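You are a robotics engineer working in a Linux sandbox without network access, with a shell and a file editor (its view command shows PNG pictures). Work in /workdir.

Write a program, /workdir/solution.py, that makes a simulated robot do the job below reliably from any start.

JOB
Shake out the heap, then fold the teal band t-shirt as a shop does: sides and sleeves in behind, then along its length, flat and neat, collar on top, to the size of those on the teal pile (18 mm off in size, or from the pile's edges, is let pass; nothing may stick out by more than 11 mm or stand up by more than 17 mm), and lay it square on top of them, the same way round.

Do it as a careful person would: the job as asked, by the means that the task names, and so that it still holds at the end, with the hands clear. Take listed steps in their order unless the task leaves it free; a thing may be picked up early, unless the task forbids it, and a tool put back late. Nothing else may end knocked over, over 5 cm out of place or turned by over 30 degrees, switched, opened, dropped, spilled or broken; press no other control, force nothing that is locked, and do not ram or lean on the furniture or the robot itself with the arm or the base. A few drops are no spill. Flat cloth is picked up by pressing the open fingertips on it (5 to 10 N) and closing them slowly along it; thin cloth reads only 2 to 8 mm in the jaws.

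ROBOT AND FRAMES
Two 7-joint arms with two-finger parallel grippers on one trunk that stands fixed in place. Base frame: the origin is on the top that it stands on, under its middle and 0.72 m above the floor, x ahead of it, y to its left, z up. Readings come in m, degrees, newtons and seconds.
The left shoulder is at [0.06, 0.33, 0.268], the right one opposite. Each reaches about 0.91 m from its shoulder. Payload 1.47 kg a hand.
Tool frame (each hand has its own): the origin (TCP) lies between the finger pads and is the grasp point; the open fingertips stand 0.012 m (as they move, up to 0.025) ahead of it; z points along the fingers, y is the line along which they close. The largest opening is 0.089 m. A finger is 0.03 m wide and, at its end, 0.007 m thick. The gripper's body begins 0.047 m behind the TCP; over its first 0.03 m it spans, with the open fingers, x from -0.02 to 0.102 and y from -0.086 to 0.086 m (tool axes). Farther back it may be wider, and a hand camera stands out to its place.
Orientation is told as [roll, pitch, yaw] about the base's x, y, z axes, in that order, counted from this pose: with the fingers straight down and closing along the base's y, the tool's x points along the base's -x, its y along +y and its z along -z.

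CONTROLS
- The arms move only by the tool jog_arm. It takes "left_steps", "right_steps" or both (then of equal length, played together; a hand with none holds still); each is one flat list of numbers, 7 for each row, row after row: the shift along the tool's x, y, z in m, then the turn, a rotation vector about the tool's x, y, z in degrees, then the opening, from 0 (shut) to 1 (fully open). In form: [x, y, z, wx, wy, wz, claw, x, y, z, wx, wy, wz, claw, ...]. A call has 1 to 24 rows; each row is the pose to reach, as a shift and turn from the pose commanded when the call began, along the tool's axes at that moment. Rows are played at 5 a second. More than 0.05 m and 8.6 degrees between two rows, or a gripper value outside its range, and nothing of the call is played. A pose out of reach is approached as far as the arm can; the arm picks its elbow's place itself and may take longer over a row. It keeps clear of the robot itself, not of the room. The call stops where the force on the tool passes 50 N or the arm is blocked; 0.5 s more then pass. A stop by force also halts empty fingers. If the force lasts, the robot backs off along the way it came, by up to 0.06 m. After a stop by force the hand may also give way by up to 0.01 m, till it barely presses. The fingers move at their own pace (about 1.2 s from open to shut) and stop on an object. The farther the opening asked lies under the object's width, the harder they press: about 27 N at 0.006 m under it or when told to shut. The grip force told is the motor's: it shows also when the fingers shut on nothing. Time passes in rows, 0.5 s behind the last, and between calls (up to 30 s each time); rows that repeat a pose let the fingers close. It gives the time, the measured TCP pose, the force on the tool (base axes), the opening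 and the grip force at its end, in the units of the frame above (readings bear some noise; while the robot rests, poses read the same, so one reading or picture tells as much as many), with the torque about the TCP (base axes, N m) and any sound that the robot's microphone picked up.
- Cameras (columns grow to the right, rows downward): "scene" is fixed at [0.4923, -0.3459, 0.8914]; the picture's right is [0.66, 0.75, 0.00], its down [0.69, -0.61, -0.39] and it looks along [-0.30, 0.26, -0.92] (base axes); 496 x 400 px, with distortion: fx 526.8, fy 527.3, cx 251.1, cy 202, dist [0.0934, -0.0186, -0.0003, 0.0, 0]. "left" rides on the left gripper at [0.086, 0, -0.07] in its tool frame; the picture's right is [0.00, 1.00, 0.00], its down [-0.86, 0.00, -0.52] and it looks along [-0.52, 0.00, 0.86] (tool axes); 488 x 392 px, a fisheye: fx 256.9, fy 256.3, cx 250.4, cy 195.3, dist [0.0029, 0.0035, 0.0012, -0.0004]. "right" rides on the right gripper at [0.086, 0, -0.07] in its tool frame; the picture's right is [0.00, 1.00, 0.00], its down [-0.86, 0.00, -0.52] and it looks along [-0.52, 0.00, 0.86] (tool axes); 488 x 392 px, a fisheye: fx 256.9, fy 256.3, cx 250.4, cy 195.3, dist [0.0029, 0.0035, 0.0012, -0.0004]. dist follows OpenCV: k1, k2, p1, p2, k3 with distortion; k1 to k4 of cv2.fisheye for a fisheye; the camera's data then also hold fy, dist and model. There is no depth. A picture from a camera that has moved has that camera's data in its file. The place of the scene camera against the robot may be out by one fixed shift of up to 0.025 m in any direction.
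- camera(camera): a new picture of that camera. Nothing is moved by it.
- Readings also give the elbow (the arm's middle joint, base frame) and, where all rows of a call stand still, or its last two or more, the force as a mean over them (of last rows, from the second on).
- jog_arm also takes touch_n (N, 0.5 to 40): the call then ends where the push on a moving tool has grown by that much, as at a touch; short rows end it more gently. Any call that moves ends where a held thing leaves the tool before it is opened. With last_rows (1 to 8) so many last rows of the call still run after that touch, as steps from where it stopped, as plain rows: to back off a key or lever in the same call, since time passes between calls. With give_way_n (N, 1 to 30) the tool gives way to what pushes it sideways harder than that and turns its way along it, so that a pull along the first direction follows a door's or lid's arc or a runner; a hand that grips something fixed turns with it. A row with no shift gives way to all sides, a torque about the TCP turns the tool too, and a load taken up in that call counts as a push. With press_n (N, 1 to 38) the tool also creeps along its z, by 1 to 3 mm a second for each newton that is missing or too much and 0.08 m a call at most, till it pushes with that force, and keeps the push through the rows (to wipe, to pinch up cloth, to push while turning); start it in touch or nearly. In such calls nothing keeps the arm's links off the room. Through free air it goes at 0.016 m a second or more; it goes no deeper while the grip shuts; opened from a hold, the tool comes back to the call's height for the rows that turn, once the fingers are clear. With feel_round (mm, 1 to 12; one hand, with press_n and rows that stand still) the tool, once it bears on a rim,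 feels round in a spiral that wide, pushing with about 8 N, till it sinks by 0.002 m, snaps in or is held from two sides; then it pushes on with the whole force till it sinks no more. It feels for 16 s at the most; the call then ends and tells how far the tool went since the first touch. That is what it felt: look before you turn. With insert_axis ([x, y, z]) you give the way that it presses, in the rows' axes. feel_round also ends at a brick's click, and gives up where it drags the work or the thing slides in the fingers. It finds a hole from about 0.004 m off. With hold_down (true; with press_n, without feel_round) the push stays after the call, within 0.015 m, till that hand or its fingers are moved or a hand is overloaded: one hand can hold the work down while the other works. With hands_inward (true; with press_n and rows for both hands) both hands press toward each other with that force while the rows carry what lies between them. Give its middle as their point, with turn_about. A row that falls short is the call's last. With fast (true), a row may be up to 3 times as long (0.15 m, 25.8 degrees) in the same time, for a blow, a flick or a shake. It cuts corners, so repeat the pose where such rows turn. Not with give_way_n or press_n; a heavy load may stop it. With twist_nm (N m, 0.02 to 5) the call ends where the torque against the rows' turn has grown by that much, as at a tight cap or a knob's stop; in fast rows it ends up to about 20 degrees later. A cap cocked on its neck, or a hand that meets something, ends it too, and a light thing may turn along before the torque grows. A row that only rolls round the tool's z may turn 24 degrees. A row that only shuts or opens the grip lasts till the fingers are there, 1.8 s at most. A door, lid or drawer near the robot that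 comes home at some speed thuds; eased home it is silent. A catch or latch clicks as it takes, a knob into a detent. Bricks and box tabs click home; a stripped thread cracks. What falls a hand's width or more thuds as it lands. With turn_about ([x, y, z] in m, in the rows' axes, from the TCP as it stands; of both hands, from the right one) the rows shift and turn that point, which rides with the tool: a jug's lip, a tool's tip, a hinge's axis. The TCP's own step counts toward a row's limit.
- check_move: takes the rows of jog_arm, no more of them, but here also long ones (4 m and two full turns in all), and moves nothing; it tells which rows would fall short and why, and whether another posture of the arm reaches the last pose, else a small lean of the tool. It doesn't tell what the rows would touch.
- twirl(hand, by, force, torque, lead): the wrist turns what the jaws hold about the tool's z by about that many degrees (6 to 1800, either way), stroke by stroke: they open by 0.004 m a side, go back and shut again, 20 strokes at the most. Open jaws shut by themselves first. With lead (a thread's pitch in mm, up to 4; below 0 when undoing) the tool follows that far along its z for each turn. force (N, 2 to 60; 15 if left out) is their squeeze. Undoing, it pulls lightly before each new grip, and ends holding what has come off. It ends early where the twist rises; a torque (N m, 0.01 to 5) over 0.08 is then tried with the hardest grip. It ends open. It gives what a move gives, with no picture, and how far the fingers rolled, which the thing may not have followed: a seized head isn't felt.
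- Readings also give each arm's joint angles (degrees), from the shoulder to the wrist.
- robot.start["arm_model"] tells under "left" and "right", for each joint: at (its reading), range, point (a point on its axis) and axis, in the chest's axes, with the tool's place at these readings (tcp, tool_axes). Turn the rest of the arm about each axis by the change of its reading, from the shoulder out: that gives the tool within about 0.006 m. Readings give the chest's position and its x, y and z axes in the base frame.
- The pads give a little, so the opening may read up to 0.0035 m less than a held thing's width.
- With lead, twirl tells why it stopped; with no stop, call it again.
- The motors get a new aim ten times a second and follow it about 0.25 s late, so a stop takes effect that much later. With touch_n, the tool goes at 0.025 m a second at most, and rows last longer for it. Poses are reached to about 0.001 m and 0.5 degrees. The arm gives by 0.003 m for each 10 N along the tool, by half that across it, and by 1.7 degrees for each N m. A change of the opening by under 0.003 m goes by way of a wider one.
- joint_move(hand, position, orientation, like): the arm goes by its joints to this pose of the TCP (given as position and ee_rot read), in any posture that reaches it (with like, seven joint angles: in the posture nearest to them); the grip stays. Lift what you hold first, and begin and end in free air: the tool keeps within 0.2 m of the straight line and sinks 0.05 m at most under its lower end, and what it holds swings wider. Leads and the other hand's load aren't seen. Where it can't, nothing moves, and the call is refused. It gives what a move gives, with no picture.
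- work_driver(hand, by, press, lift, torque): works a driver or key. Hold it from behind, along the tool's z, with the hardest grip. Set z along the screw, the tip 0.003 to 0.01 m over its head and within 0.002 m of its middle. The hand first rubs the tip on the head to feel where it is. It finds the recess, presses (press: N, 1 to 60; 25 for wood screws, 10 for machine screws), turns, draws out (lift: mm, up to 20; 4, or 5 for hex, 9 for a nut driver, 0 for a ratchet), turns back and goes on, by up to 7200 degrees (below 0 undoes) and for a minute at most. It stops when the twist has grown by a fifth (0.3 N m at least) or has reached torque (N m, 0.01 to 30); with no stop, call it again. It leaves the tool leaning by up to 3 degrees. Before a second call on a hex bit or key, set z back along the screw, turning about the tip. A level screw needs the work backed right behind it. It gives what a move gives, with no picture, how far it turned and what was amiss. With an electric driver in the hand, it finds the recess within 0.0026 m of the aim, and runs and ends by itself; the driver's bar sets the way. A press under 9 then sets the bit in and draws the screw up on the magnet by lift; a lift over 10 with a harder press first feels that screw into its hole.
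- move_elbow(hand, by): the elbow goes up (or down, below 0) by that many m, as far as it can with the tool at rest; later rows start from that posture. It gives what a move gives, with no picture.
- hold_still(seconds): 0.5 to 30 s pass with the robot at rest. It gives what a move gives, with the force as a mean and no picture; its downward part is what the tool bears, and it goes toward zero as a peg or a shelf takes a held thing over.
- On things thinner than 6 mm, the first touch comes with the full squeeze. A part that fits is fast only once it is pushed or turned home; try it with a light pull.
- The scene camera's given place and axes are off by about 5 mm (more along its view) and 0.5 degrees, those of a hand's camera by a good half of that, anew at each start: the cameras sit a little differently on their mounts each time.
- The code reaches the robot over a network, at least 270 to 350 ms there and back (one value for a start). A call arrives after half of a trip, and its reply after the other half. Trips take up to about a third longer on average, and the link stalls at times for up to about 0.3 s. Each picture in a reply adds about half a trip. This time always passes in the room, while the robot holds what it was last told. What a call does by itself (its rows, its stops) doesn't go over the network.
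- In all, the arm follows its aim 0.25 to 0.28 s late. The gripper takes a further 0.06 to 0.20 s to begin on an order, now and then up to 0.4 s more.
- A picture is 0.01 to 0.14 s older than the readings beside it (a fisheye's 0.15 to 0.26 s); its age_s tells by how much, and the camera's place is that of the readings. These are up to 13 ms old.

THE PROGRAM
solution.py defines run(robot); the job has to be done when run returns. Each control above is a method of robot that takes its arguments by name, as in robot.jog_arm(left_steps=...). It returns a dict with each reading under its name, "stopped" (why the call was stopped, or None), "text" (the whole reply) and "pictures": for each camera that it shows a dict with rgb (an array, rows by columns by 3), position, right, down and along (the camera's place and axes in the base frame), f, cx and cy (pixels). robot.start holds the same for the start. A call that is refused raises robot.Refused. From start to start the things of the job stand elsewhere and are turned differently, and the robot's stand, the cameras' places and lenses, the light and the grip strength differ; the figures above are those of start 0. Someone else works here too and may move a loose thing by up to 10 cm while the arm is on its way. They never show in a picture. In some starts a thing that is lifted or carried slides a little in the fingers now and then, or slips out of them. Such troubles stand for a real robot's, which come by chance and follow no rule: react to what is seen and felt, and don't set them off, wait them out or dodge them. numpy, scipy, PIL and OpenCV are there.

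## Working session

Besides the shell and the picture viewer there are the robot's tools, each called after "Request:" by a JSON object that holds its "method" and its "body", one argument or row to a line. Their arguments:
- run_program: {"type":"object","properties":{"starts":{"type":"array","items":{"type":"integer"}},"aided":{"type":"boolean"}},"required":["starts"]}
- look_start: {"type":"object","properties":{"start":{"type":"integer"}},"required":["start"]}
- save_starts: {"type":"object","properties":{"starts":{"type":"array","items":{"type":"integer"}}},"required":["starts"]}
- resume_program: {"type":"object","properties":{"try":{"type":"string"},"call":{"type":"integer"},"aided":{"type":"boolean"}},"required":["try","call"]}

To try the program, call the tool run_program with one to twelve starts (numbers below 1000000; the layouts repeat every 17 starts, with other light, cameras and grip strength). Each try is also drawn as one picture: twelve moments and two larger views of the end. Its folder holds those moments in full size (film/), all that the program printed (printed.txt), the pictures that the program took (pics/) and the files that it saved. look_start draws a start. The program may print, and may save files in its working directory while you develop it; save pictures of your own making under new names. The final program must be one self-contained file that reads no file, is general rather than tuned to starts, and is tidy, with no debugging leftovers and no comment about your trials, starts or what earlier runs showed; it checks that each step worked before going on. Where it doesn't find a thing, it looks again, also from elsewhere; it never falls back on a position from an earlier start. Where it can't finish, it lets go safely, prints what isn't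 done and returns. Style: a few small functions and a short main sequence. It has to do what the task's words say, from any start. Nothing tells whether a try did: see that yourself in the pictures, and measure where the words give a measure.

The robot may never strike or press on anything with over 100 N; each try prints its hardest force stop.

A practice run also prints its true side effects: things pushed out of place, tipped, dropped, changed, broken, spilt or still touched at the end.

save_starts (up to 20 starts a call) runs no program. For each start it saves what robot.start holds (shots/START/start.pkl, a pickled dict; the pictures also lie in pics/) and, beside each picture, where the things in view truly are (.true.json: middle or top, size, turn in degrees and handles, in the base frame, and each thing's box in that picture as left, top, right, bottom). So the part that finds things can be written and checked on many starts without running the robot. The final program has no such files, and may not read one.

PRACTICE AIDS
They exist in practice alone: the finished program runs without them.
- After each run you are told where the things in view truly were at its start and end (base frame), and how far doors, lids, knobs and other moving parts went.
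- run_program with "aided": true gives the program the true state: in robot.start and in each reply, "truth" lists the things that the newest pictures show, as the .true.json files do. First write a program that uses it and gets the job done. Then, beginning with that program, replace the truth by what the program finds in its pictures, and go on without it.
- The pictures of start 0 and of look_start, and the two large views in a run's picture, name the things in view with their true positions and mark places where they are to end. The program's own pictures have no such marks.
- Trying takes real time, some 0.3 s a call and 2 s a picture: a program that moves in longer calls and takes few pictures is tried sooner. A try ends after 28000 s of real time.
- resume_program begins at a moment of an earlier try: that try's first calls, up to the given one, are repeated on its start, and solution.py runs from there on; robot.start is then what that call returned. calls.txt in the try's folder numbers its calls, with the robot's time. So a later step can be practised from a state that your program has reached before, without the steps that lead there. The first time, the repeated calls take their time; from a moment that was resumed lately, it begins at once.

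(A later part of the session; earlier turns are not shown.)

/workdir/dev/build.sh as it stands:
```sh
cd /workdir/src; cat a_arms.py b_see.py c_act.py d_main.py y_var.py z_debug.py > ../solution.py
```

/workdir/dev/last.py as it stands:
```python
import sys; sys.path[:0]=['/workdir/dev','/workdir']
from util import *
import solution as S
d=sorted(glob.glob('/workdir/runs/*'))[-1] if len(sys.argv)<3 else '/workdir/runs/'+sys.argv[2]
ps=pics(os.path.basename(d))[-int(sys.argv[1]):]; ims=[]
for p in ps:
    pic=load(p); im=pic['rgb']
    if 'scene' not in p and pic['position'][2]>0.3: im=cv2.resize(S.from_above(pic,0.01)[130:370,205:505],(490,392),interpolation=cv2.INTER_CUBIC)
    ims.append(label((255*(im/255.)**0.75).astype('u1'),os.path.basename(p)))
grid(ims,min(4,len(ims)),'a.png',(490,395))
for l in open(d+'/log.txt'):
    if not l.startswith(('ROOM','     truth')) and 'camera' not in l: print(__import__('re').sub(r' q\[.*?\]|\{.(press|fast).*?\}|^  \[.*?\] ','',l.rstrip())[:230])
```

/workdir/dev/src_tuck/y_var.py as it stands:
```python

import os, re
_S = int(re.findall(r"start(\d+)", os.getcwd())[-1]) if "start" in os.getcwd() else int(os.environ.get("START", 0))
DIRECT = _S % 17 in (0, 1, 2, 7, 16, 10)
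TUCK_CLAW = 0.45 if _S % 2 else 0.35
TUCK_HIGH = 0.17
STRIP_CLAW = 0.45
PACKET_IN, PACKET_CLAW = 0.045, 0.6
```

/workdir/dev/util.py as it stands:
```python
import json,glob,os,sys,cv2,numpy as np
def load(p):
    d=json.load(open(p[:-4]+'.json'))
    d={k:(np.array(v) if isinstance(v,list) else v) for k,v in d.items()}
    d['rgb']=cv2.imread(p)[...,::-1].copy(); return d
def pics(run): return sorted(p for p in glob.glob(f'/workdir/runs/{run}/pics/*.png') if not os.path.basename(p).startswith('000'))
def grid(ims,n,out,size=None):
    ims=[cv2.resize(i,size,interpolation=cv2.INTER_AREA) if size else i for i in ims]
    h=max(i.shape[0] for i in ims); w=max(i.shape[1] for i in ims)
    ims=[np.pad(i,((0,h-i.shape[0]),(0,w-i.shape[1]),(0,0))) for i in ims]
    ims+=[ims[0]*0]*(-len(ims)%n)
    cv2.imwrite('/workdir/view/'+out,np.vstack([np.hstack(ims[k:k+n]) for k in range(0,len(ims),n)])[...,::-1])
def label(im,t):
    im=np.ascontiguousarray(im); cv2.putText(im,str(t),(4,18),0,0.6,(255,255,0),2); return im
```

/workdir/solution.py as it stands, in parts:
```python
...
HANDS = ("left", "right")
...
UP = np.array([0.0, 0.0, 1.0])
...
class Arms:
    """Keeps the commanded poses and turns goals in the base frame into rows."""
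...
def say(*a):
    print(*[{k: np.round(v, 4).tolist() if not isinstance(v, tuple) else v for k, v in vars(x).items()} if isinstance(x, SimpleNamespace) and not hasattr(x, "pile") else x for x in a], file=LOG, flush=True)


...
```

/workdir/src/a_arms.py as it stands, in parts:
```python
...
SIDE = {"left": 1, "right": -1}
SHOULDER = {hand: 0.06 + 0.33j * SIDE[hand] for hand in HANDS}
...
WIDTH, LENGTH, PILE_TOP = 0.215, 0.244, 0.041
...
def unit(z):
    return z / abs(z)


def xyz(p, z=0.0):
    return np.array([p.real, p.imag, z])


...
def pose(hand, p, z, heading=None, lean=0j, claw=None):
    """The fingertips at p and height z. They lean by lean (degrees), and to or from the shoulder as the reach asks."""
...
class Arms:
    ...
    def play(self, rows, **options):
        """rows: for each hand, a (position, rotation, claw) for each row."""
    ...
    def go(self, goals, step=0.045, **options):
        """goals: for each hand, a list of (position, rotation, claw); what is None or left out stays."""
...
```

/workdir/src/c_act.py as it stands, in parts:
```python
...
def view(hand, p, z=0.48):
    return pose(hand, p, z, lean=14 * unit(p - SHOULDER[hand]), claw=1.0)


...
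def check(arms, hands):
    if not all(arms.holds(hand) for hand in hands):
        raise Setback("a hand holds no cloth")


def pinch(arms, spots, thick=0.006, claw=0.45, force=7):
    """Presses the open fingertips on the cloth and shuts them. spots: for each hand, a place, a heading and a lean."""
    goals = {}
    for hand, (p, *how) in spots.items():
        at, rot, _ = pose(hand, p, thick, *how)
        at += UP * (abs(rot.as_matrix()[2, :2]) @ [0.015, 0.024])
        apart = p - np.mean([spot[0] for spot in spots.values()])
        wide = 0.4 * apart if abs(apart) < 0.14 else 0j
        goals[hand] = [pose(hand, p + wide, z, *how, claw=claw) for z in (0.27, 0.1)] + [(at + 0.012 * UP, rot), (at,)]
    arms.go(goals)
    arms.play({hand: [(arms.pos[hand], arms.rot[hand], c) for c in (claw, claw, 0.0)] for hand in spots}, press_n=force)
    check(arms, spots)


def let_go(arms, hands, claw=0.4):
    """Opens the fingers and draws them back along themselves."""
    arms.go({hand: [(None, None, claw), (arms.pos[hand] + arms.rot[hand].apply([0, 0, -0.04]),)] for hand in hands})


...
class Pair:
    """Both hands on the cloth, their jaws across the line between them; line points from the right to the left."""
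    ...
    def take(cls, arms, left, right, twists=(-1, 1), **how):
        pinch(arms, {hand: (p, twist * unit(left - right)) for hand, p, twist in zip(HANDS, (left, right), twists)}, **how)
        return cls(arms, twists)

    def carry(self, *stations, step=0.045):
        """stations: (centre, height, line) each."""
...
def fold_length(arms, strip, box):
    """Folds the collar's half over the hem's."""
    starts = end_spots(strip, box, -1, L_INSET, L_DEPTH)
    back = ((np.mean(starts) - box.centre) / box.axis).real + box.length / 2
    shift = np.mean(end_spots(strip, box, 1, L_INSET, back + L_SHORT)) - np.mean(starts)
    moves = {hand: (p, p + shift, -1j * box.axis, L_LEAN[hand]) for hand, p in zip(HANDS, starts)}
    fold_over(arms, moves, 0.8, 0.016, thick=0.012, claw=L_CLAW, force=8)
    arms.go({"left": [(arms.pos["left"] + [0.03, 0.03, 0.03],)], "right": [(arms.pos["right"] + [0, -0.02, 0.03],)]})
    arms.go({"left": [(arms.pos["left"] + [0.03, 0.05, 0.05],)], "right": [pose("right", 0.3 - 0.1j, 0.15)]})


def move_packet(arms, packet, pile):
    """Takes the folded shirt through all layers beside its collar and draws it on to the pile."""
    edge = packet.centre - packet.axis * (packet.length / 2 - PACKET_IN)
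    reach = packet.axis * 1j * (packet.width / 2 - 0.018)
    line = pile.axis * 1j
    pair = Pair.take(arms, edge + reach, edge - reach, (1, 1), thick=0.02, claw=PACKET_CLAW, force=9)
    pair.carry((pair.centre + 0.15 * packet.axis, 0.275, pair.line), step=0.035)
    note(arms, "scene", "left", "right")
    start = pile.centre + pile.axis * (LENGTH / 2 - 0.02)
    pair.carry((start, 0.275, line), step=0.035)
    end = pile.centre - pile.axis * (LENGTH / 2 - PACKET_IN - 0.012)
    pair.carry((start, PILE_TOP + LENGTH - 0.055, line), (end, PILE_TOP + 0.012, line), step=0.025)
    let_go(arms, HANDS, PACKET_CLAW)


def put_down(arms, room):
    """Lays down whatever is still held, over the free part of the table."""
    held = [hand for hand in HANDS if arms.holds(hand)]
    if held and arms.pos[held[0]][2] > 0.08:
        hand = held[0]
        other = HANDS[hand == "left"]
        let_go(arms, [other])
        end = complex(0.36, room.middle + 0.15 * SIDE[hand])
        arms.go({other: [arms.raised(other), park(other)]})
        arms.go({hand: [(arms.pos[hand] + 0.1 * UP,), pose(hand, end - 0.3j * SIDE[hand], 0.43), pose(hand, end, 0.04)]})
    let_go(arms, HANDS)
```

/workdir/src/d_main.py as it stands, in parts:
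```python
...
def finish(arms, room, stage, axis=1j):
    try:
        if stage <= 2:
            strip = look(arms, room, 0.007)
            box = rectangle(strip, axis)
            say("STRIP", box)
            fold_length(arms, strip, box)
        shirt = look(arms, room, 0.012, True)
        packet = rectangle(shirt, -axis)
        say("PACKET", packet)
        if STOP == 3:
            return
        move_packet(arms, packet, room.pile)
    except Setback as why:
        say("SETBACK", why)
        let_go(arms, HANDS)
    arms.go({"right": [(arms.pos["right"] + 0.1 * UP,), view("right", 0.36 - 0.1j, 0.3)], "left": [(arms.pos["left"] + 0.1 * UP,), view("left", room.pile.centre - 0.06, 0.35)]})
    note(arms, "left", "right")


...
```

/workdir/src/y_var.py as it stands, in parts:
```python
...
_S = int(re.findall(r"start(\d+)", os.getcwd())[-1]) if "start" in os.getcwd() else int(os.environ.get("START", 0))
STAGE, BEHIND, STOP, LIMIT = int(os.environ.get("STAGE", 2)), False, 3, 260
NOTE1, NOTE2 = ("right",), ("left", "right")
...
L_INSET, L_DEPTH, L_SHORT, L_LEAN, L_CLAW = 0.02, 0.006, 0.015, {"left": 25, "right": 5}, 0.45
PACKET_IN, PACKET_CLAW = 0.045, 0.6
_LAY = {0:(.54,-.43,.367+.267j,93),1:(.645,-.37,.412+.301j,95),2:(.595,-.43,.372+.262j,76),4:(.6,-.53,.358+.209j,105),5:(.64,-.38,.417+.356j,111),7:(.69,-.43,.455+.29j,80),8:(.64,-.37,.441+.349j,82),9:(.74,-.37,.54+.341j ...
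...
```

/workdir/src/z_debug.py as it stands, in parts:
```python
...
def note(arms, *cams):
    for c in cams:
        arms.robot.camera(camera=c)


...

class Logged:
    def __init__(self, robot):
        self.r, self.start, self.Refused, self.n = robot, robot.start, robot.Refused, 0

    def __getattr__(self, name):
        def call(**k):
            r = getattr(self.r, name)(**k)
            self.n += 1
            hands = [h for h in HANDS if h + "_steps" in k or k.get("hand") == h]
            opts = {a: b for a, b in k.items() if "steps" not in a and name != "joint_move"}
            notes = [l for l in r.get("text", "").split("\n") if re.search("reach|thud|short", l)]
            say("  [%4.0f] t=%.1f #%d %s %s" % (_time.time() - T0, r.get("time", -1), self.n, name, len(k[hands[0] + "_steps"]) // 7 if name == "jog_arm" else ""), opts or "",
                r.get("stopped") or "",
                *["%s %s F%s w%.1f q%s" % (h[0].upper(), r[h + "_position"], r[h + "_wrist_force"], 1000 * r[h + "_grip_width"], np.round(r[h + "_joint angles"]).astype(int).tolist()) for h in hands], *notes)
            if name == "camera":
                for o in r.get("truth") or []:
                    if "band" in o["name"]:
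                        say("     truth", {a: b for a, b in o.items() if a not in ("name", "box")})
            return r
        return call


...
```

View /workdir/view/a.png

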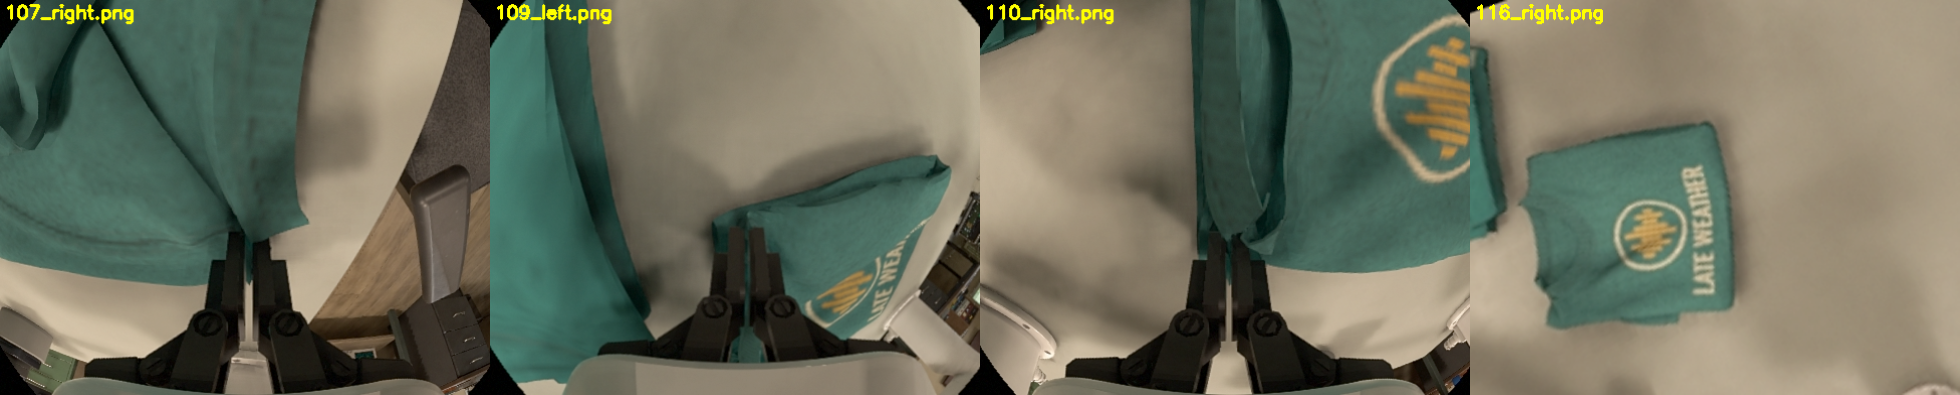

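```bash
cd /workdir; sed -i 's/fold_over(arms, moves, 0.8, 0.016,/fold_over(arms, moves, L_RISE, 0.016,/' src/c_act.py; sed -i 's/^PACKET_IN/L_RISE = 0.25\nPACKET_IN/; s/^NOTE1.*/NOTE1, NOTE2 = (), ("left", "right")/' src/y_var.py
python - <<'E'
s=open('/workdir/src/d_main.py').read()
s=s.replace('''        if STOP == 3:
''','''        if STOP == 3:
            inspect(arms, packet.centre, 0)
''')
open('/workdir/src/d_main.py','w').write(s)
s=open('/workdir/src/z_debug.py').read()
s=s.replace('''class Logged''','''def inspect(arms, centre, z):
    out = unit(centre - SHOULDER["right"])
    arms.go({"right": [pose("right", centre - 0.15 * out, z + 0.06, lean=60 * out, claw=1.0)]})
    note(arms, "right")


class Logged''')
open('/workdir/src/z_debug.py','w').write(s)
E
sh dev/build.sh
```

```text
(no output)
```

Request:
{"method": "resume_program", "body": {
  "try": "013_start1",
  "call": 72,
  "aided": true
}}

```text
start 1: the program ran to its end; ended at 212 s after 17 calls; force stops 0; side effects: none; picture: runs/016_start1/film.png
truly, at the start (base frame, m): teal band t-shirt middle [0.527, -0.137, 0.035], its own corners (two of the hem, then the upper outer ends) [[0.448, -0.117, 0.002], [0.527, -0.113, 0.001], [0.523, -0.237, 0.001], [0.482, -0.053, 0.003]], the middle of its top edge [0.607, -0.206, 0.002], 17% lying open
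truly, at the end (base frame, m): teal band t-shirt middle [0.314, 0.035, 0.012], its own corners (two of the hem, then the upper outer ends) [[0.251, 0.151, 0.007], [0.357, 0.155, 0.01], [0.315, 0.031, 0.006], [0.355, 0.071, 0.019]], the middle of its top edge [0.296, 0.147, 0.007], 29% lying open; folded teal t-shirt middle [0.412, 0.301, 0.031], turned 95.0 degrees; folded teal t-shirt middle [0.411, 0.294, 0.01], turned 93.0 degrees
truly, parts that move: office chair seat turns from 0 (shut) to 90 (open) degrees: 0 at the start, 0 to 0 on the way, 0 at the end
```

```bash
cd /workdir; python dev/last.py 4 | tail -4; grep truth runs/016_start1/log.txt | tail -1
```

```text
t=204.8 #13 jog_arm 14   R [0.3014, -0.1325, 0.3114] F[-1.0, 0.6, -0.1] w88.8 right hand out of reach, approached as far as the arm can: row 6 (row 6: joint 4 at its end (1 is at the shoulder); short by 0.006 m and 1.0 degrees)
SETBACK the right hand fell short
t=207.3 #14 jog_arm 2   L [0.2887, 0.3293, 0.4604] F[0.4, -0.7, 0.1] w36.0 R [0.2766, -0.1549, 0.3312] F[0.8, 0.9, -0.2] w36.0
t=210.7 #15 jog_arm 9   L [0.3475, 0.3006, 0.3712] F[0.1, -0.7, 0.8] w88.9 R [0.3553, -0.1013, 0.3281] F[-0.5, 0.1, -0.4] w88.0
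     truth {'centre': [0.314, 0.035, 0.012], 'corners': [[0.21, -0.077, 0.011], [0.431, -0.059, 0.018], [0.407, 0.167, 0.013], [0.192, 0.15, 0.002]], 'top_z': 0.039, 'own_corners': [[0.251, 0.151, 0.007], [0.357, 0.155, 0.01], [0.315, 0.031, 0.006], [0.355, 0.071, 0.019]], 'lies_open': 0.29, 'neck': [0.296, 0.147, 0.007]}
```

View /workdir/view/a.png

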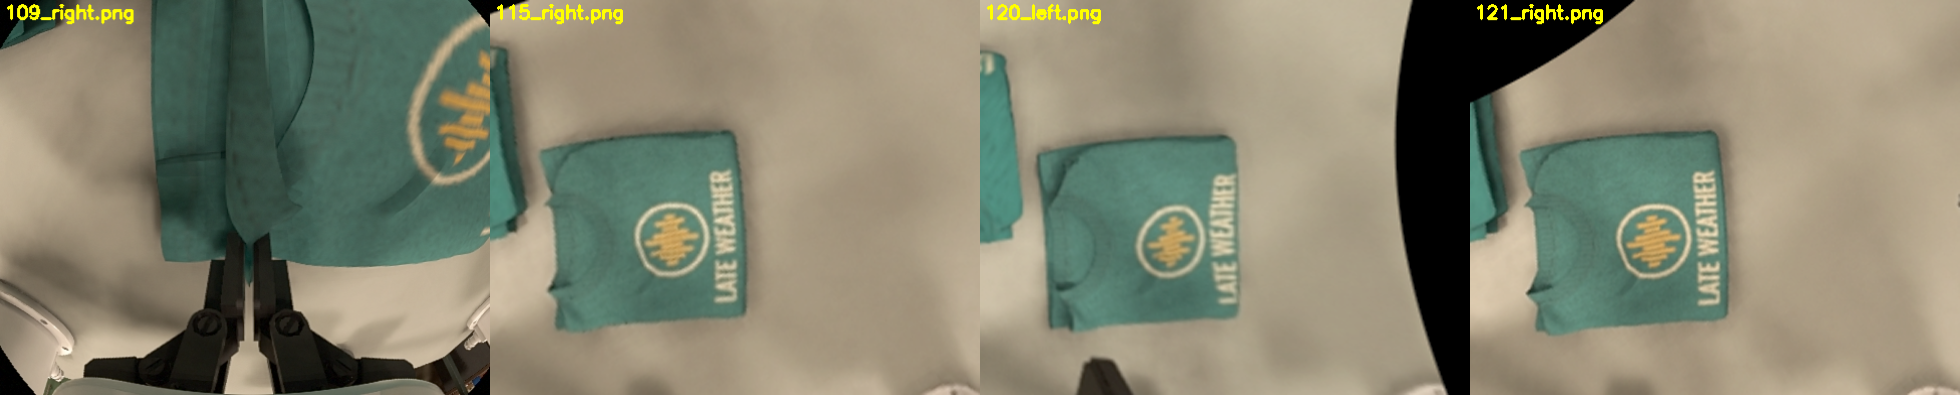

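```bash
cd /workdir; python - <<'E'
import sys; sys.path[:0]=['/workdir/dev','/workdir']
from util import *
import solution as S
ps=pics('016_start1')[-2:]; ims=[]
for p in ps:
    pic=load(p); d=np.array([0.31,0.045,0.02])-pic['position']; x,y,z=[d@pic[a] for a in('right','down','along')]; r=np.hypot(x,y); t=np.arctan2(r,z)
    u,v=int(x*t/r*pic['f']+pic['cx']),int(y*t/r*pic['fy']+pic['cy'])
    im=np.pad(pic['rgb'],((120,120),(120,120),(0,0)))[v:v+240,u:u+240]
    ims.append(cv2.resize((255*np.clip(im/160.,0,1)**0.9).astype('u1'),(800,800),interpolation=cv2.INTER_CUBIC)); print(pic['position'])
grid(ims,2,'a.png')
E
```

```text
[0.4138 0.2944 0.4588]
[ 0.4081 -0.0602  0.4169]
```

View /workdir/view/a.png

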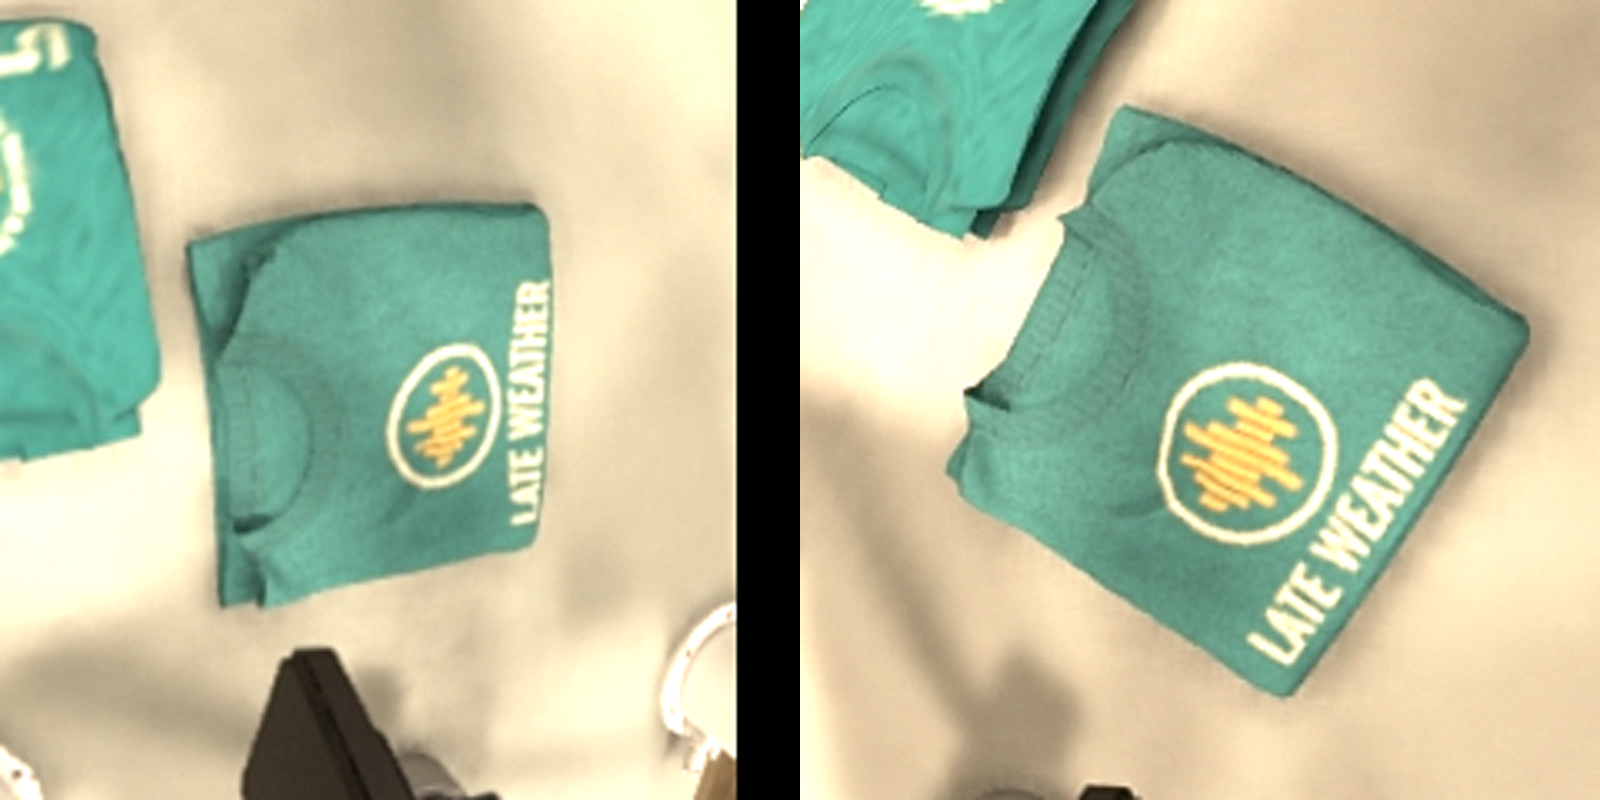

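```bash
cd /workdir; sed -i 's/os.environ.get("STAGE", 2)), False, 3,/os.environ.get("STAGE", 3)), False, 0,/' src/y_var.py
python - <<'E'
s=open('/workdir/src/d_main.py').read()
s=s.replace('''            inspect(arms, packet.centre, 0)
''','')
a=s.index('    arms.go({"right": [(arms.pos["right"] + 0.1'); b=s.index('def run')
s=s[:a]+'''    arms.go({"right": [(arms.pos["right"] + [0, -0.02, 0.06],), view("right", 0.36 - 0.1j, 0.15)], "left": [(arms.pos["left"] + [0, 0.02, 0.06],), view("left", room.pile.centre - 0.06, 0.35)]})
    inspect(arms, room.pile.centre, 0.04)
    note(arms, "left")


'''+s[b:]
open('/workdir/src/d_main.py','w').write(s)
s=open('/workdir/src/z_debug.py').read()
s=s.replace('centre - 0.15 * out, z + 0.06, lean=60 * out','centre - 0.2 * out, z + 0.02, lean=55 * out')
open('/workdir/src/z_debug.py','w').write(s)
E
sh dev/build.sh; sed -n 80,86p runs/016_start1/calls.txt; STAGE=0 python dev/dry.py 1 | grep -v "close call"
```

```text
80 195.6 s jog_arm
81 196.9 s jog_arm
82 199.0 s jog_arm
83 202.0 s jog_arm
84 202.4 s camera
85 204.8 s jog_arm
86 207.3 s jog_arm
SHAKE call 3 t 5
CORNERS call 27 t 66
SIDE call 37 t 91
FOLD call 47 t 115
STRIP call 52 t 130
PACKET call 59 t 149
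time 171.35
```

Request:
{"method": "resume_program", "body": {
  "try": "016_start1",
  "call": 83,
  "aided": true
}}

```text
start 1: the program ran to its end; ended at 235 s after 15 calls; force stops 0; side effects: none; picture: runs/017_start1/film.png
truly, at the start (base frame, m): teal band t-shirt middle [0.527, -0.137, 0.035], its own corners (two of the hem, then the upper outer ends) [[0.448, -0.117, 0.002], [0.527, -0.113, 0.001], [0.523, -0.237, 0.001], [0.482, -0.053, 0.003]], the middle of its top edge [0.607, -0.206, 0.002], 17% lying open
truly, at the end (base frame, m): teal band t-shirt middle [0.437, 0.328, 0.061], its own corners (two of the hem, then the upper outer ends) [[0.496, 0.424, 0.008], [0.324, 0.358, 0.044], [0.434, 0.315, 0.078], [0.44, 0.237, 0.042]], the middle of its top edge [0.32, 0.293, 0.043], 26% lying open; folded teal t-shirt middle [0.412, 0.301, 0.031], turned 95.0 degrees; folded teal t-shirt middle [0.411, 0.294, 0.01], turned 93.0 degrees
truly, parts that move: office chair seat turns from 0 (shut) to 90 (open) degrees: 0 at the start, 0 to 0 on the way, 0 at the end
```

```bash
cd /workdir; sed -i 's/\[130:370,205:505\]/[130:370,205:505] if "right" in p else S.from_above(pic,0.055)[130:330,50:300]/' dev/last.py; python dev/last.py 6; grep truth runs/017_start1/log.txt | tail -1
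```

```text
t=203.3 #1 jog_arm 2   L [0.2953, 0.3299, 0.4239] F[0.1, 0.2, -0.2] w88.9 R [0.3654, -0.1546, 0.5038] F[-0.5, -0.7, 0.3] w88.7
PACKET {'centre': (0.3111+0.0503j), 'axis': (0.0958-0.9954j), 'length': 0.2438, 'width': 0.2308}
t=208.1 #3 jog_arm 16   L [0.3999, 0.1385, 0.0443] F[-0.1, 0.8, 1.0] w54.3 R [0.2072, 0.1159, 0.0438] F[0.0, -0.6, -0.4] w52.8
t=211.3 #4 jog_arm 3   L [0.4023, 0.1374, 0.0323] F[-0.6, -0.1, 8.5] w7.9 R [0.2084, 0.1171, 0.0325] F[-0.1, -2.1, 9.0] w7.6
t=214.0 #5 jog_arm 9   L [0.4166, -0.0119, 0.2982] F[-0.2, -0.3, -0.7] w7.0 R [0.2241, -0.0337, 0.2972] F[-0.6, -0.5, 0.2] w6.8
t=219.7 #9 jog_arm 16   L [0.5045, 0.4076, 0.2982] F[-0.6, 0.8, -1.3] w6.3 R [0.5178, 0.2077, 0.2943] F[-0.1, 0.4, -0.4] w6.0
t=222.9 #10 jog_arm 12   L [0.3368, 0.3931, 0.078] F[1.9, -0.9, 2.6] w6.8 R [0.3563, 0.1961, 0.0754] F[1.4, 0.9, 2.4] w6.0
t=225.8 #11 jog_arm 2   L [0.3346, 0.3935, 0.1179] F[-0.1, -0.9, 0.7] w53.0 R [0.3529, 0.1969, 0.1145] F[-0.5, 0.1, -0.4] w53.2
t=230.4 #12 jog_arm 15   L [0.3453, 0.3024, 0.3742] F[-0.4, -0.1, 0.0] w88.9 R [0.3551, -0.1036, 0.1708] F[-0.3, -0.6, -0.2] w89.0
t=233.2 #13 jog_arm 6   R [0.3041, 0.1089, 0.0732] F[0.3, 0.0, -0.4] w89.0
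     truth {'centre': [0.437, 0.328, 0.061], 'corners': [[0.331, 0.188, 0.045], [0.5, 0.219, 0.051], [0.526, 0.429, 0.064], [0.33, 0.408, 0.042]], 'top_z': 0.094, 'own_corners': [[0.496, 0.424, 0.008], [0.324, 0.358, 0.044], [0.434, 0.315, 0.078], [0.44, 0.237, 0.042]], 'lies_open': 0.26, 'neck': [0.32, 0.293, 0.043]}
```

View /workdir/view/a.png

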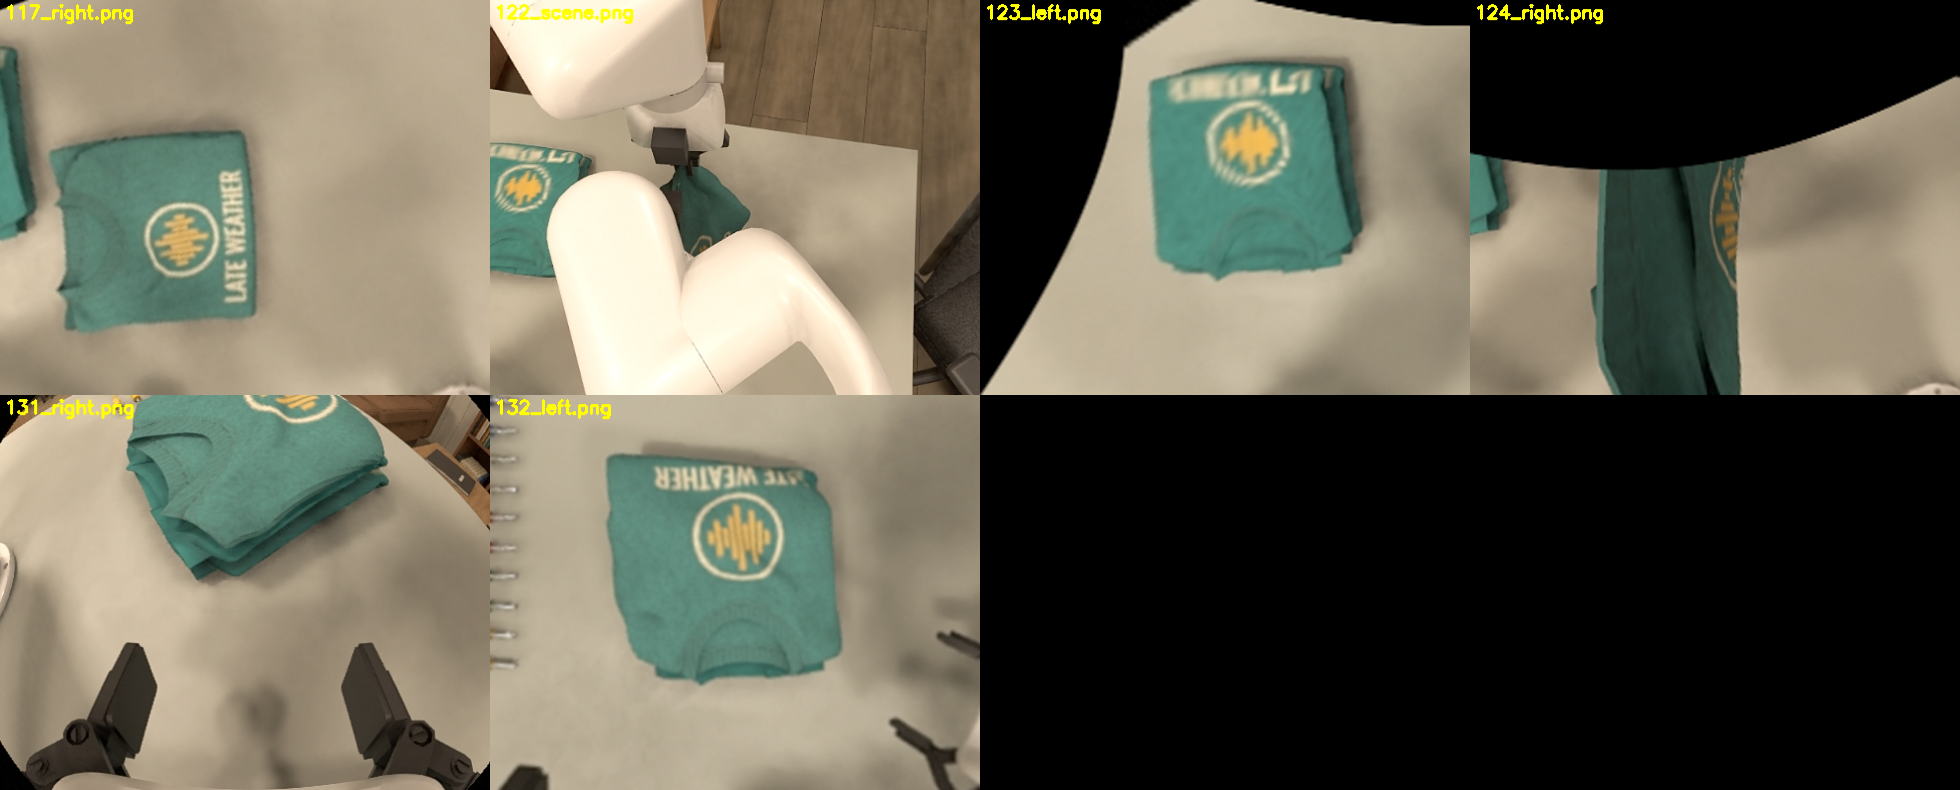

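```bash
cd /workdir; cat > src/zz_exp.py <<'E'


def run(robot):
    robot = Logged(robot); arms = Arms(robot)
    a = 0.0958 - 0.9954j
    for y, claw, force, inset in EXP:
        say("VARIANT", y, claw, force, inset)
        try:
            pair = Pair.take(arms, 0.412 - inset + 1j * (y + 0.005), 0.197 + inset + 1j * (y - 0.005), (1, 1), thick=0.02, claw=claw, force=force)
            c = pair.centre
            pair.carry((c + 0.04 * a, 0.12, pair.line), step=0.035)
            note(arms, "right")
            pair.carry((c + 0.02 * a, 0.06, pair.line), (c - 0.015 * a, 0.012, pair.line), step=0.035)
        except Setback as why:
            say("SETBACK", why)
        let_go(arms, HANDS, claw)
        arms.go({h: [(arms.pos[h] + 0.05 * UP,)] for h in HANDS})
        note(arms, "right")


EXP = [(0.10, 0.6, 9, 0.018), (0.10, 0.6, 16, 0.018), (0.11, 0.45, 16, 0.018), (0.11, 0.45, 9, 0.018)]
E
sed -i 's/for z in (0.27, 0.1)\]/for z in (0.27, 0.1)[int(abs(arms.at(hand) - p) < 0.05):]]/' src/c_act.py
sh dev/build.sh; cat src/zz_exp.py >> solution.py
```

```text
(no output)
```

Request:
{"method": "resume_program", "body": {
  "try": "016_start1",
  "call": 83,
  "aided": true
}}

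```text
start 1: the program ran to its end; ended at 262 s after 32 calls; force stops 0; side effects: none; picture: runs/018_start1/film.png
truly, at the start (base frame, m): teal band t-shirt middle [0.527, -0.137, 0.035], its own corners (two of the hem, then the upper outer ends) [[0.448, -0.117, 0.002], [0.527, -0.113, 0.001], [0.523, -0.237, 0.001], [0.482, -0.053, 0.003]], the middle of its top edge [0.607, -0.206, 0.002], 17% lying open
truly, at the end (base frame, m): teal band t-shirt middle [0.297, 0.093, 0.017], its own corners (two of the hem, then the upper outer ends) [[0.231, 0.167, 0.001], [0.269, 0.168, 0.009], [0.325, 0.085, 0.017], [0.329, 0.068, 0.016]], the middle of its top edge [0.302, 0.125, 0.027], 22% lying open; folded teal t-shirt middle [0.412, 0.301, 0.031], turned 95.0 degrees; folded teal t-shirt middle [0.411, 0.294, 0.01], turned 93.0 degrees
```

```bash
cd /workdir; sed -i "s/pic\['position'\]\[2\]>0.3/pic['position'][2]>0.42/" dev/last.py; python dev/last.py 8 | grep -E "VAR|jog_arm 3 |SETB"; grep -o "'top_z.*" runs/018_start1/log.txt
```

```text
VARIANT 0.1 0.6 9 0.018
t=210.1 #2 jog_arm 3   L [0.3954, 0.1063, 0.0334] F[0.0, -1.4, 9.3] w7.3 R [0.2166, 0.0976, 0.0335] F[1.3, 0.2, 7.7] w7.1
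VARIANT 0.1 0.6 16 0.018
t=224.3 #10 jog_arm 3   L [0.3941, 0.1039, 0.0315] F[-0.8, -1.4, 16.4] w8.2 R [0.2154, 0.0958, 0.0355] F[1.0, -2.4, 16.6] w14.5
VARIANT 0.11 0.45 16 0.018
t=238.6 #18 jog_arm 3   L [0.3938, 0.1124, 0.0321] F[-0.8, -1.9, 16.8] w8.1 R [0.2152, 0.1055, 0.0339] F[0.6, -1.0, 14.4] w12.4
VARIANT 0.11 0.45 9 0.018
t=252.6 #26 jog_arm 3   L [0.3923, 0.1186, 0.0317] F[-0.8, 0.8, 7.9] w7.0 R [0.2132, 0.1038, 0.036] F[-0.4, -2.1, 9.4] w8.3
'top_z': 0.141, 'own_corners': [[0.237, 0.103, 0.064], [0.313, 0.141, 0.01], [0.313, 0.062, 0.043], [0.352, 0.044, 0.058]], 'lies_open': 0.23, 'neck': [0.303, 0.095, 0.111]}
'top_z': 0.039, 'own_corners': [[0.213, 0.137, 0.001], [0.309, 0.142, 0.01], [0.31, 0.062, 0.014], [0.343, 0.048, 0.019]], 'lies_open': 0.27, 'neck': [0.291, 0.14, 0.011]}
'top_z': 0.148, 'own_corners': [[0.221, 0.069, 0.091], [0.327, 0.096, 0.061], [0.313, 0.048, 0.081], [0.351, 0.039, 0.077]], 'lies_open': 0.15, 'neck': [0.297, 0.084, 0.092]}
'top_z': 0.05, 'own_corners': [[0.221, 0.141, 0.001], [0.321, 0.15, 0.008], [0.312, 0.066, 0.025], [0.346, 0.056, 0.029]], 'lies_open': 0.24, 'neck': [0.297, 0.134, 0.011]}
'top_z': 0.151, 'own_corners': [[0.228, 0.088, 0.086], [0.271, 0.131, 0.008], [0.311, 0.068, 0.071], [0.346, 0.053, 0.063]], 'lies_open': 0.18, 'neck': [0.306, 0.094, 0.09]}
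'top_z': 0.046, 'own_corners': [[0.224, 0.151, 0.001], [0.271, 0.153, 0.007], [0.315, 0.075, 0.02], [0.342, 0.062, 0.019]], 'lies_open': 0.23, 'neck': [0.3, 0.132, 0.022]}
'top_z': 0.144, 'own_corners': [[0.238, 0.1, 0.056], [0.268, 0.153, 0.005], [0.316, 0.083, 0.065], [0.333, 0.057, 0.053]], 'lies_open': 0.17, 'neck': [0.308, 0.097, 0.061]}
'top_z': 0.051, 'own_corners': [[0.231, 0.167, 0.001], [0.269, 0.168, 0.009], [0.325, 0.085, 0.017], [0.329, 0.068, 0.016]], 'lies_open': 0.22, 'neck': [0.302, 0.125, 0.027]}
```

View /workdir/view/a.png

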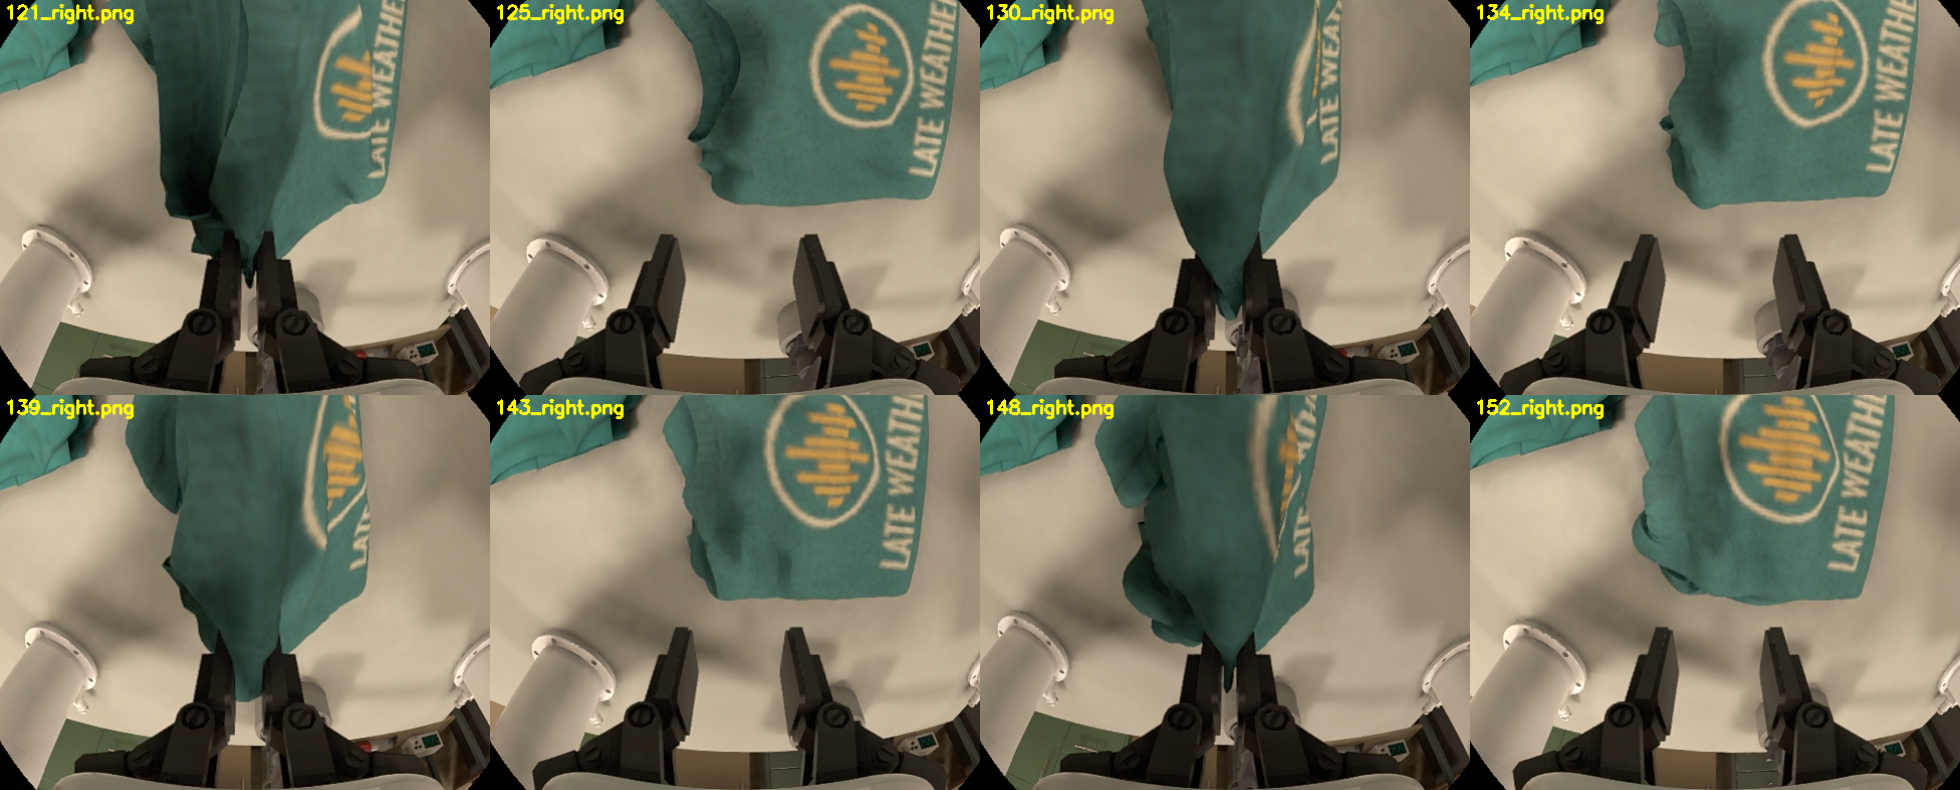

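```bash
cd /workdir; python - <<'E'
s=open('src/c_act.py').read()
a=s.index('def move_packet'); b=s.index('def put_down')
s=s[:a]+'''def clamp(arms, spots):
    """Takes the edge of a stack: the outer finger stays on the table while the inner one draws all layers against it."""
    def stage(hand, gap):
        edge, inward, heading = spots[hand]
        lean = np.arcsin(C_STACK / (gap + 0.007))
        middle = edge + inward * (C_BITE - (C_GAP - gap) * C_SHARE - gap / 2)
        return pose(hand, middle, C_Z + (gap / 2 + 0.007) * np.sin(lean), heading, np.degrees(lean) * inward)[:2]
    ways = {}
    for hand, (edge, inward, heading) in spots.items():
        at, rot = stage(hand, C_GAP)
        ways[hand] = [pose(hand, edge, 0.2, heading, 8 * inward, C_GAP / 0.089), (at + 0.03 * UP, rot), (at + 0.008 * UP,), (at,)]
    arms.go(ways)
    arms.play({hand: [(*stage(hand, gap), gap / 0.089) for gap in np.linspace(C_GAP, 0.014, 8)] + [(*stage(hand, 0.014), 0.0)] * 2 for hand in spots})
    check(arms, spots)


def move_packet(arms, packet, pile):
    """Takes the folded shirt by its sides, near the collar, and draws it on to the pile."""
    across = packet.axis * 1j
    edge = packet.centre - packet.axis * (packet.length / 2 - PACKET_IN)
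    clamp(arms, {hand: (edge + SIDE[hand] * across * (packet.width / 2 - 0.005), -SIDE[hand] * across, SIDE[hand] * packet.axis) for hand in HANDS})
    note(arms, "left", "right")
    pair = Pair(arms, (-1j, 1j))
    pair.carry((pair.centre + 0.03 * packet.axis, 0.1, pair.line), step=0.035)
    note(arms, "left", "right")
    pair.carry((pair.centre + 0.1 * packet.axis, 0.265, pair.line), step=0.035)
    line = pile.axis * 1j
    start = pile.centre + pile.axis * (LENGTH / 2 - 0.02)
    pair.carry((start, 0.265, line), step=0.035)
    end = pile.centre - pile.axis * (packet.length / 2 - PACKET_IN)
    pair.carry((start, PILE_TOP + LENGTH - 0.07, line), (end, PILE_TOP + 0.014, line), step=0.025)
    arms.go({hand: [(None, None, 0.35), (arms.pos[hand] + xyz(0.012 * SIDE[hand] * line, 0.012),), (arms.pos[hand] + xyz(0.012 * SIDE[hand] * line, 0.05),)] for hand in HANDS}, step=0.02)


'''+s[b:]
open('src/c_act.py','w').write(s)
s=open('src/y_var.py').read()
s=s.replace('PACKET_IN, PACKET_CLAW = 0.045, 0.6','PACKET_IN = 0.055\nC_STACK, C_BITE, C_GAP, C_SHARE, C_Z = 0.006, 0.036, 0.054, 0.6, -0.0015')
open('src/y_var.py','w').write(s)
E
sh dev/build.sh; for s in 1 9 16; do python dev/dry.py $s | sed -n '/PACKET/,$p' | head -14; done
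```

```text
PACKET call 59 t 149
time 175.8
PACKET call 59 t 149
time 177.8
PACKET call 59 t 151
time 177.0
```

Request:
{"method": "resume_program", "body": {
  "try": "016_start1",
  "call": 83,
  "aided": true
}}

```text
start 1: the program ran to its end; ended at 237 s after 17 calls; force stops 0; side effects: none; picture: runs/019_start1/film.png
truly, at the start (base frame, m): teal band t-shirt middle [0.527, -0.137, 0.035], its own corners (two of the hem, then the upper outer ends) [[0.448, -0.117, 0.002], [0.527, -0.113, 0.001], [0.523, -0.237, 0.001], [0.482, -0.053, 0.003]], the middle of its top edge [0.607, -0.206, 0.002], 17% lying open
truly, at the end (base frame, m): teal band t-shirt middle [0.424, 0.308, 0.053], its own corners (two of the hem, then the upper outer ends) [[0.306, 0.248, 0.048], [0.309, 0.363, 0.051], [0.436, 0.325, 0.051], [0.398, 0.341, 0.059]], the middle of its top edge [0.313, 0.292, 0.048], 29% lying open; folded teal t-shirt middle [0.412, 0.301, 0.031], turned 95.0 degrees; folded teal t-shirt middle [0.411, 0.294, 0.01], turned 93.0 degrees
```

```bash
cd /workdir; python dev/last.py 6; grep -o "'top_z.*" runs/019_start1/log.txt | uniq
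```

```text
t=203.3 #1 jog_arm 2   L [0.2953, 0.3299, 0.4239] F[0.1, 0.2, -0.2] w88.9 R [0.3654, -0.1546, 0.5038] F[-0.5, -0.7, 0.3] w88.7
PACKET {'centre': (0.3112+0.0503j), 'axis': (0.0958-0.9954j), 'length': 0.2439, 'width': 0.2311}
t=208.1 #3 jog_arm 17   L [0.4076, 0.1283, 0.0269] F[-0.1, 0.7, 3.1] w54.3 R [0.2019, 0.1057, 0.027] F[-0.1, -1.0, 3.0] w54.4
t=211.4 #4 jog_arm 10   L [0.4122, 0.1287, 0.0282] F[-9.6, -0.3, 10.4] w9.5 R [0.1987, 0.107, 0.0305] F[8.0, 0.6, 8.1] w6.4
t=214.0 #7 jog_arm 4   L [0.406, 0.0982, 0.1214] F[-7.6, -0.1, -1.1] w7.5 R [0.2072, 0.0761, 0.1214] F[8.6, 0.3, -0.9] w5.9
t=217.0 #10 jog_arm 6   L [0.4157, -0.0018, 0.2871] F[-9.0, -0.9, -0.6] w7.5 R [0.2161, -0.0242, 0.2894] F[8.6, 0.2, 0.5] w5.9
t=221.2 #11 jog_arm 16   L [0.5041, 0.4103, 0.2881] F[0.4, -9.0, 0.0] w7.5 R [0.5162, 0.2046, 0.287] F[-0.2, 8.5, -1.2] w5.9
t=224.6 #12 jog_arm 13   L [0.336, 0.3999, 0.0798] F[0.6, -11.1, 0.2] w8.1 R [0.3528, 0.1953, 0.082] F[0.5, 11.1, 0.0] w5.8
t=228.0 #13 jog_arm 4   L [0.3352, 0.4154, 0.1305] F[-0.1, -0.6, -0.9] w31.0 R [0.3554, 0.1769, 0.1284] F[0.1, -0.4, -0.8] w31.6
t=233.6 #14 jog_arm 20   L [0.3474, 0.3057, 0.3748] F[0.5, 0.2, 0.6] w88.9 R [0.3569, -0.1052, 0.1739] F[0.1, -0.9, 0.4] w88.4
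t=236.1 #15 jog_arm 6   R [0.304, 0.1094, 0.0737] F[-0.8, -0.3, 0.5] w88.4
'top_z': 0.039, 'own_corners': [[0.251, 0.151, 0.007], [0.357, 0.155, 0.01], [0.315, 0.031, 0.006], [0.355, 0.071, 0.019]], 'lies_open': 0.29, 'neck': [0.296, 0.147, 0.007]}
'top_z': 0.045, 'own_corners': [[0.252, 0.15, 0.008], [0.37, 0.153, 0.009], [0.317, 0.037, 0.006], [0.358, 0.077, 0.015]], 'lies_open': 0.28, 'neck': [0.302, 0.139, 0.015]}
'top_z': 0.125, 'own_corners': [[0.251, 0.12, 0.086], [0.374, 0.124, 0.091], [0.32, 0.037, 0.046], [0.357, 0.048, 0.086]], 'lies_open': 0.24, 'neck': [0.305, 0.107, 0.1]}
'top_z': 0.125, 'own_corners': [[0.251, 0.12, 0.086], [0.374, 0.124, 0.091], [0.32, 0.037, 0.046], [0.357, 0.049, 0.086]], 'lies_open': 0.24, 'neck': [0.305, 0.108, 0.1]}
'top_z': 0.077, 'own_corners': [[0.306, 0.248, 0.048], [0.309, 0.363, 0.051], [0.436, 0.325, 0.051], [0.398, 0.341, 0.059]], 'lies_open': 0.29, 'neck': [0.313, 0.292, 0.048]}
```

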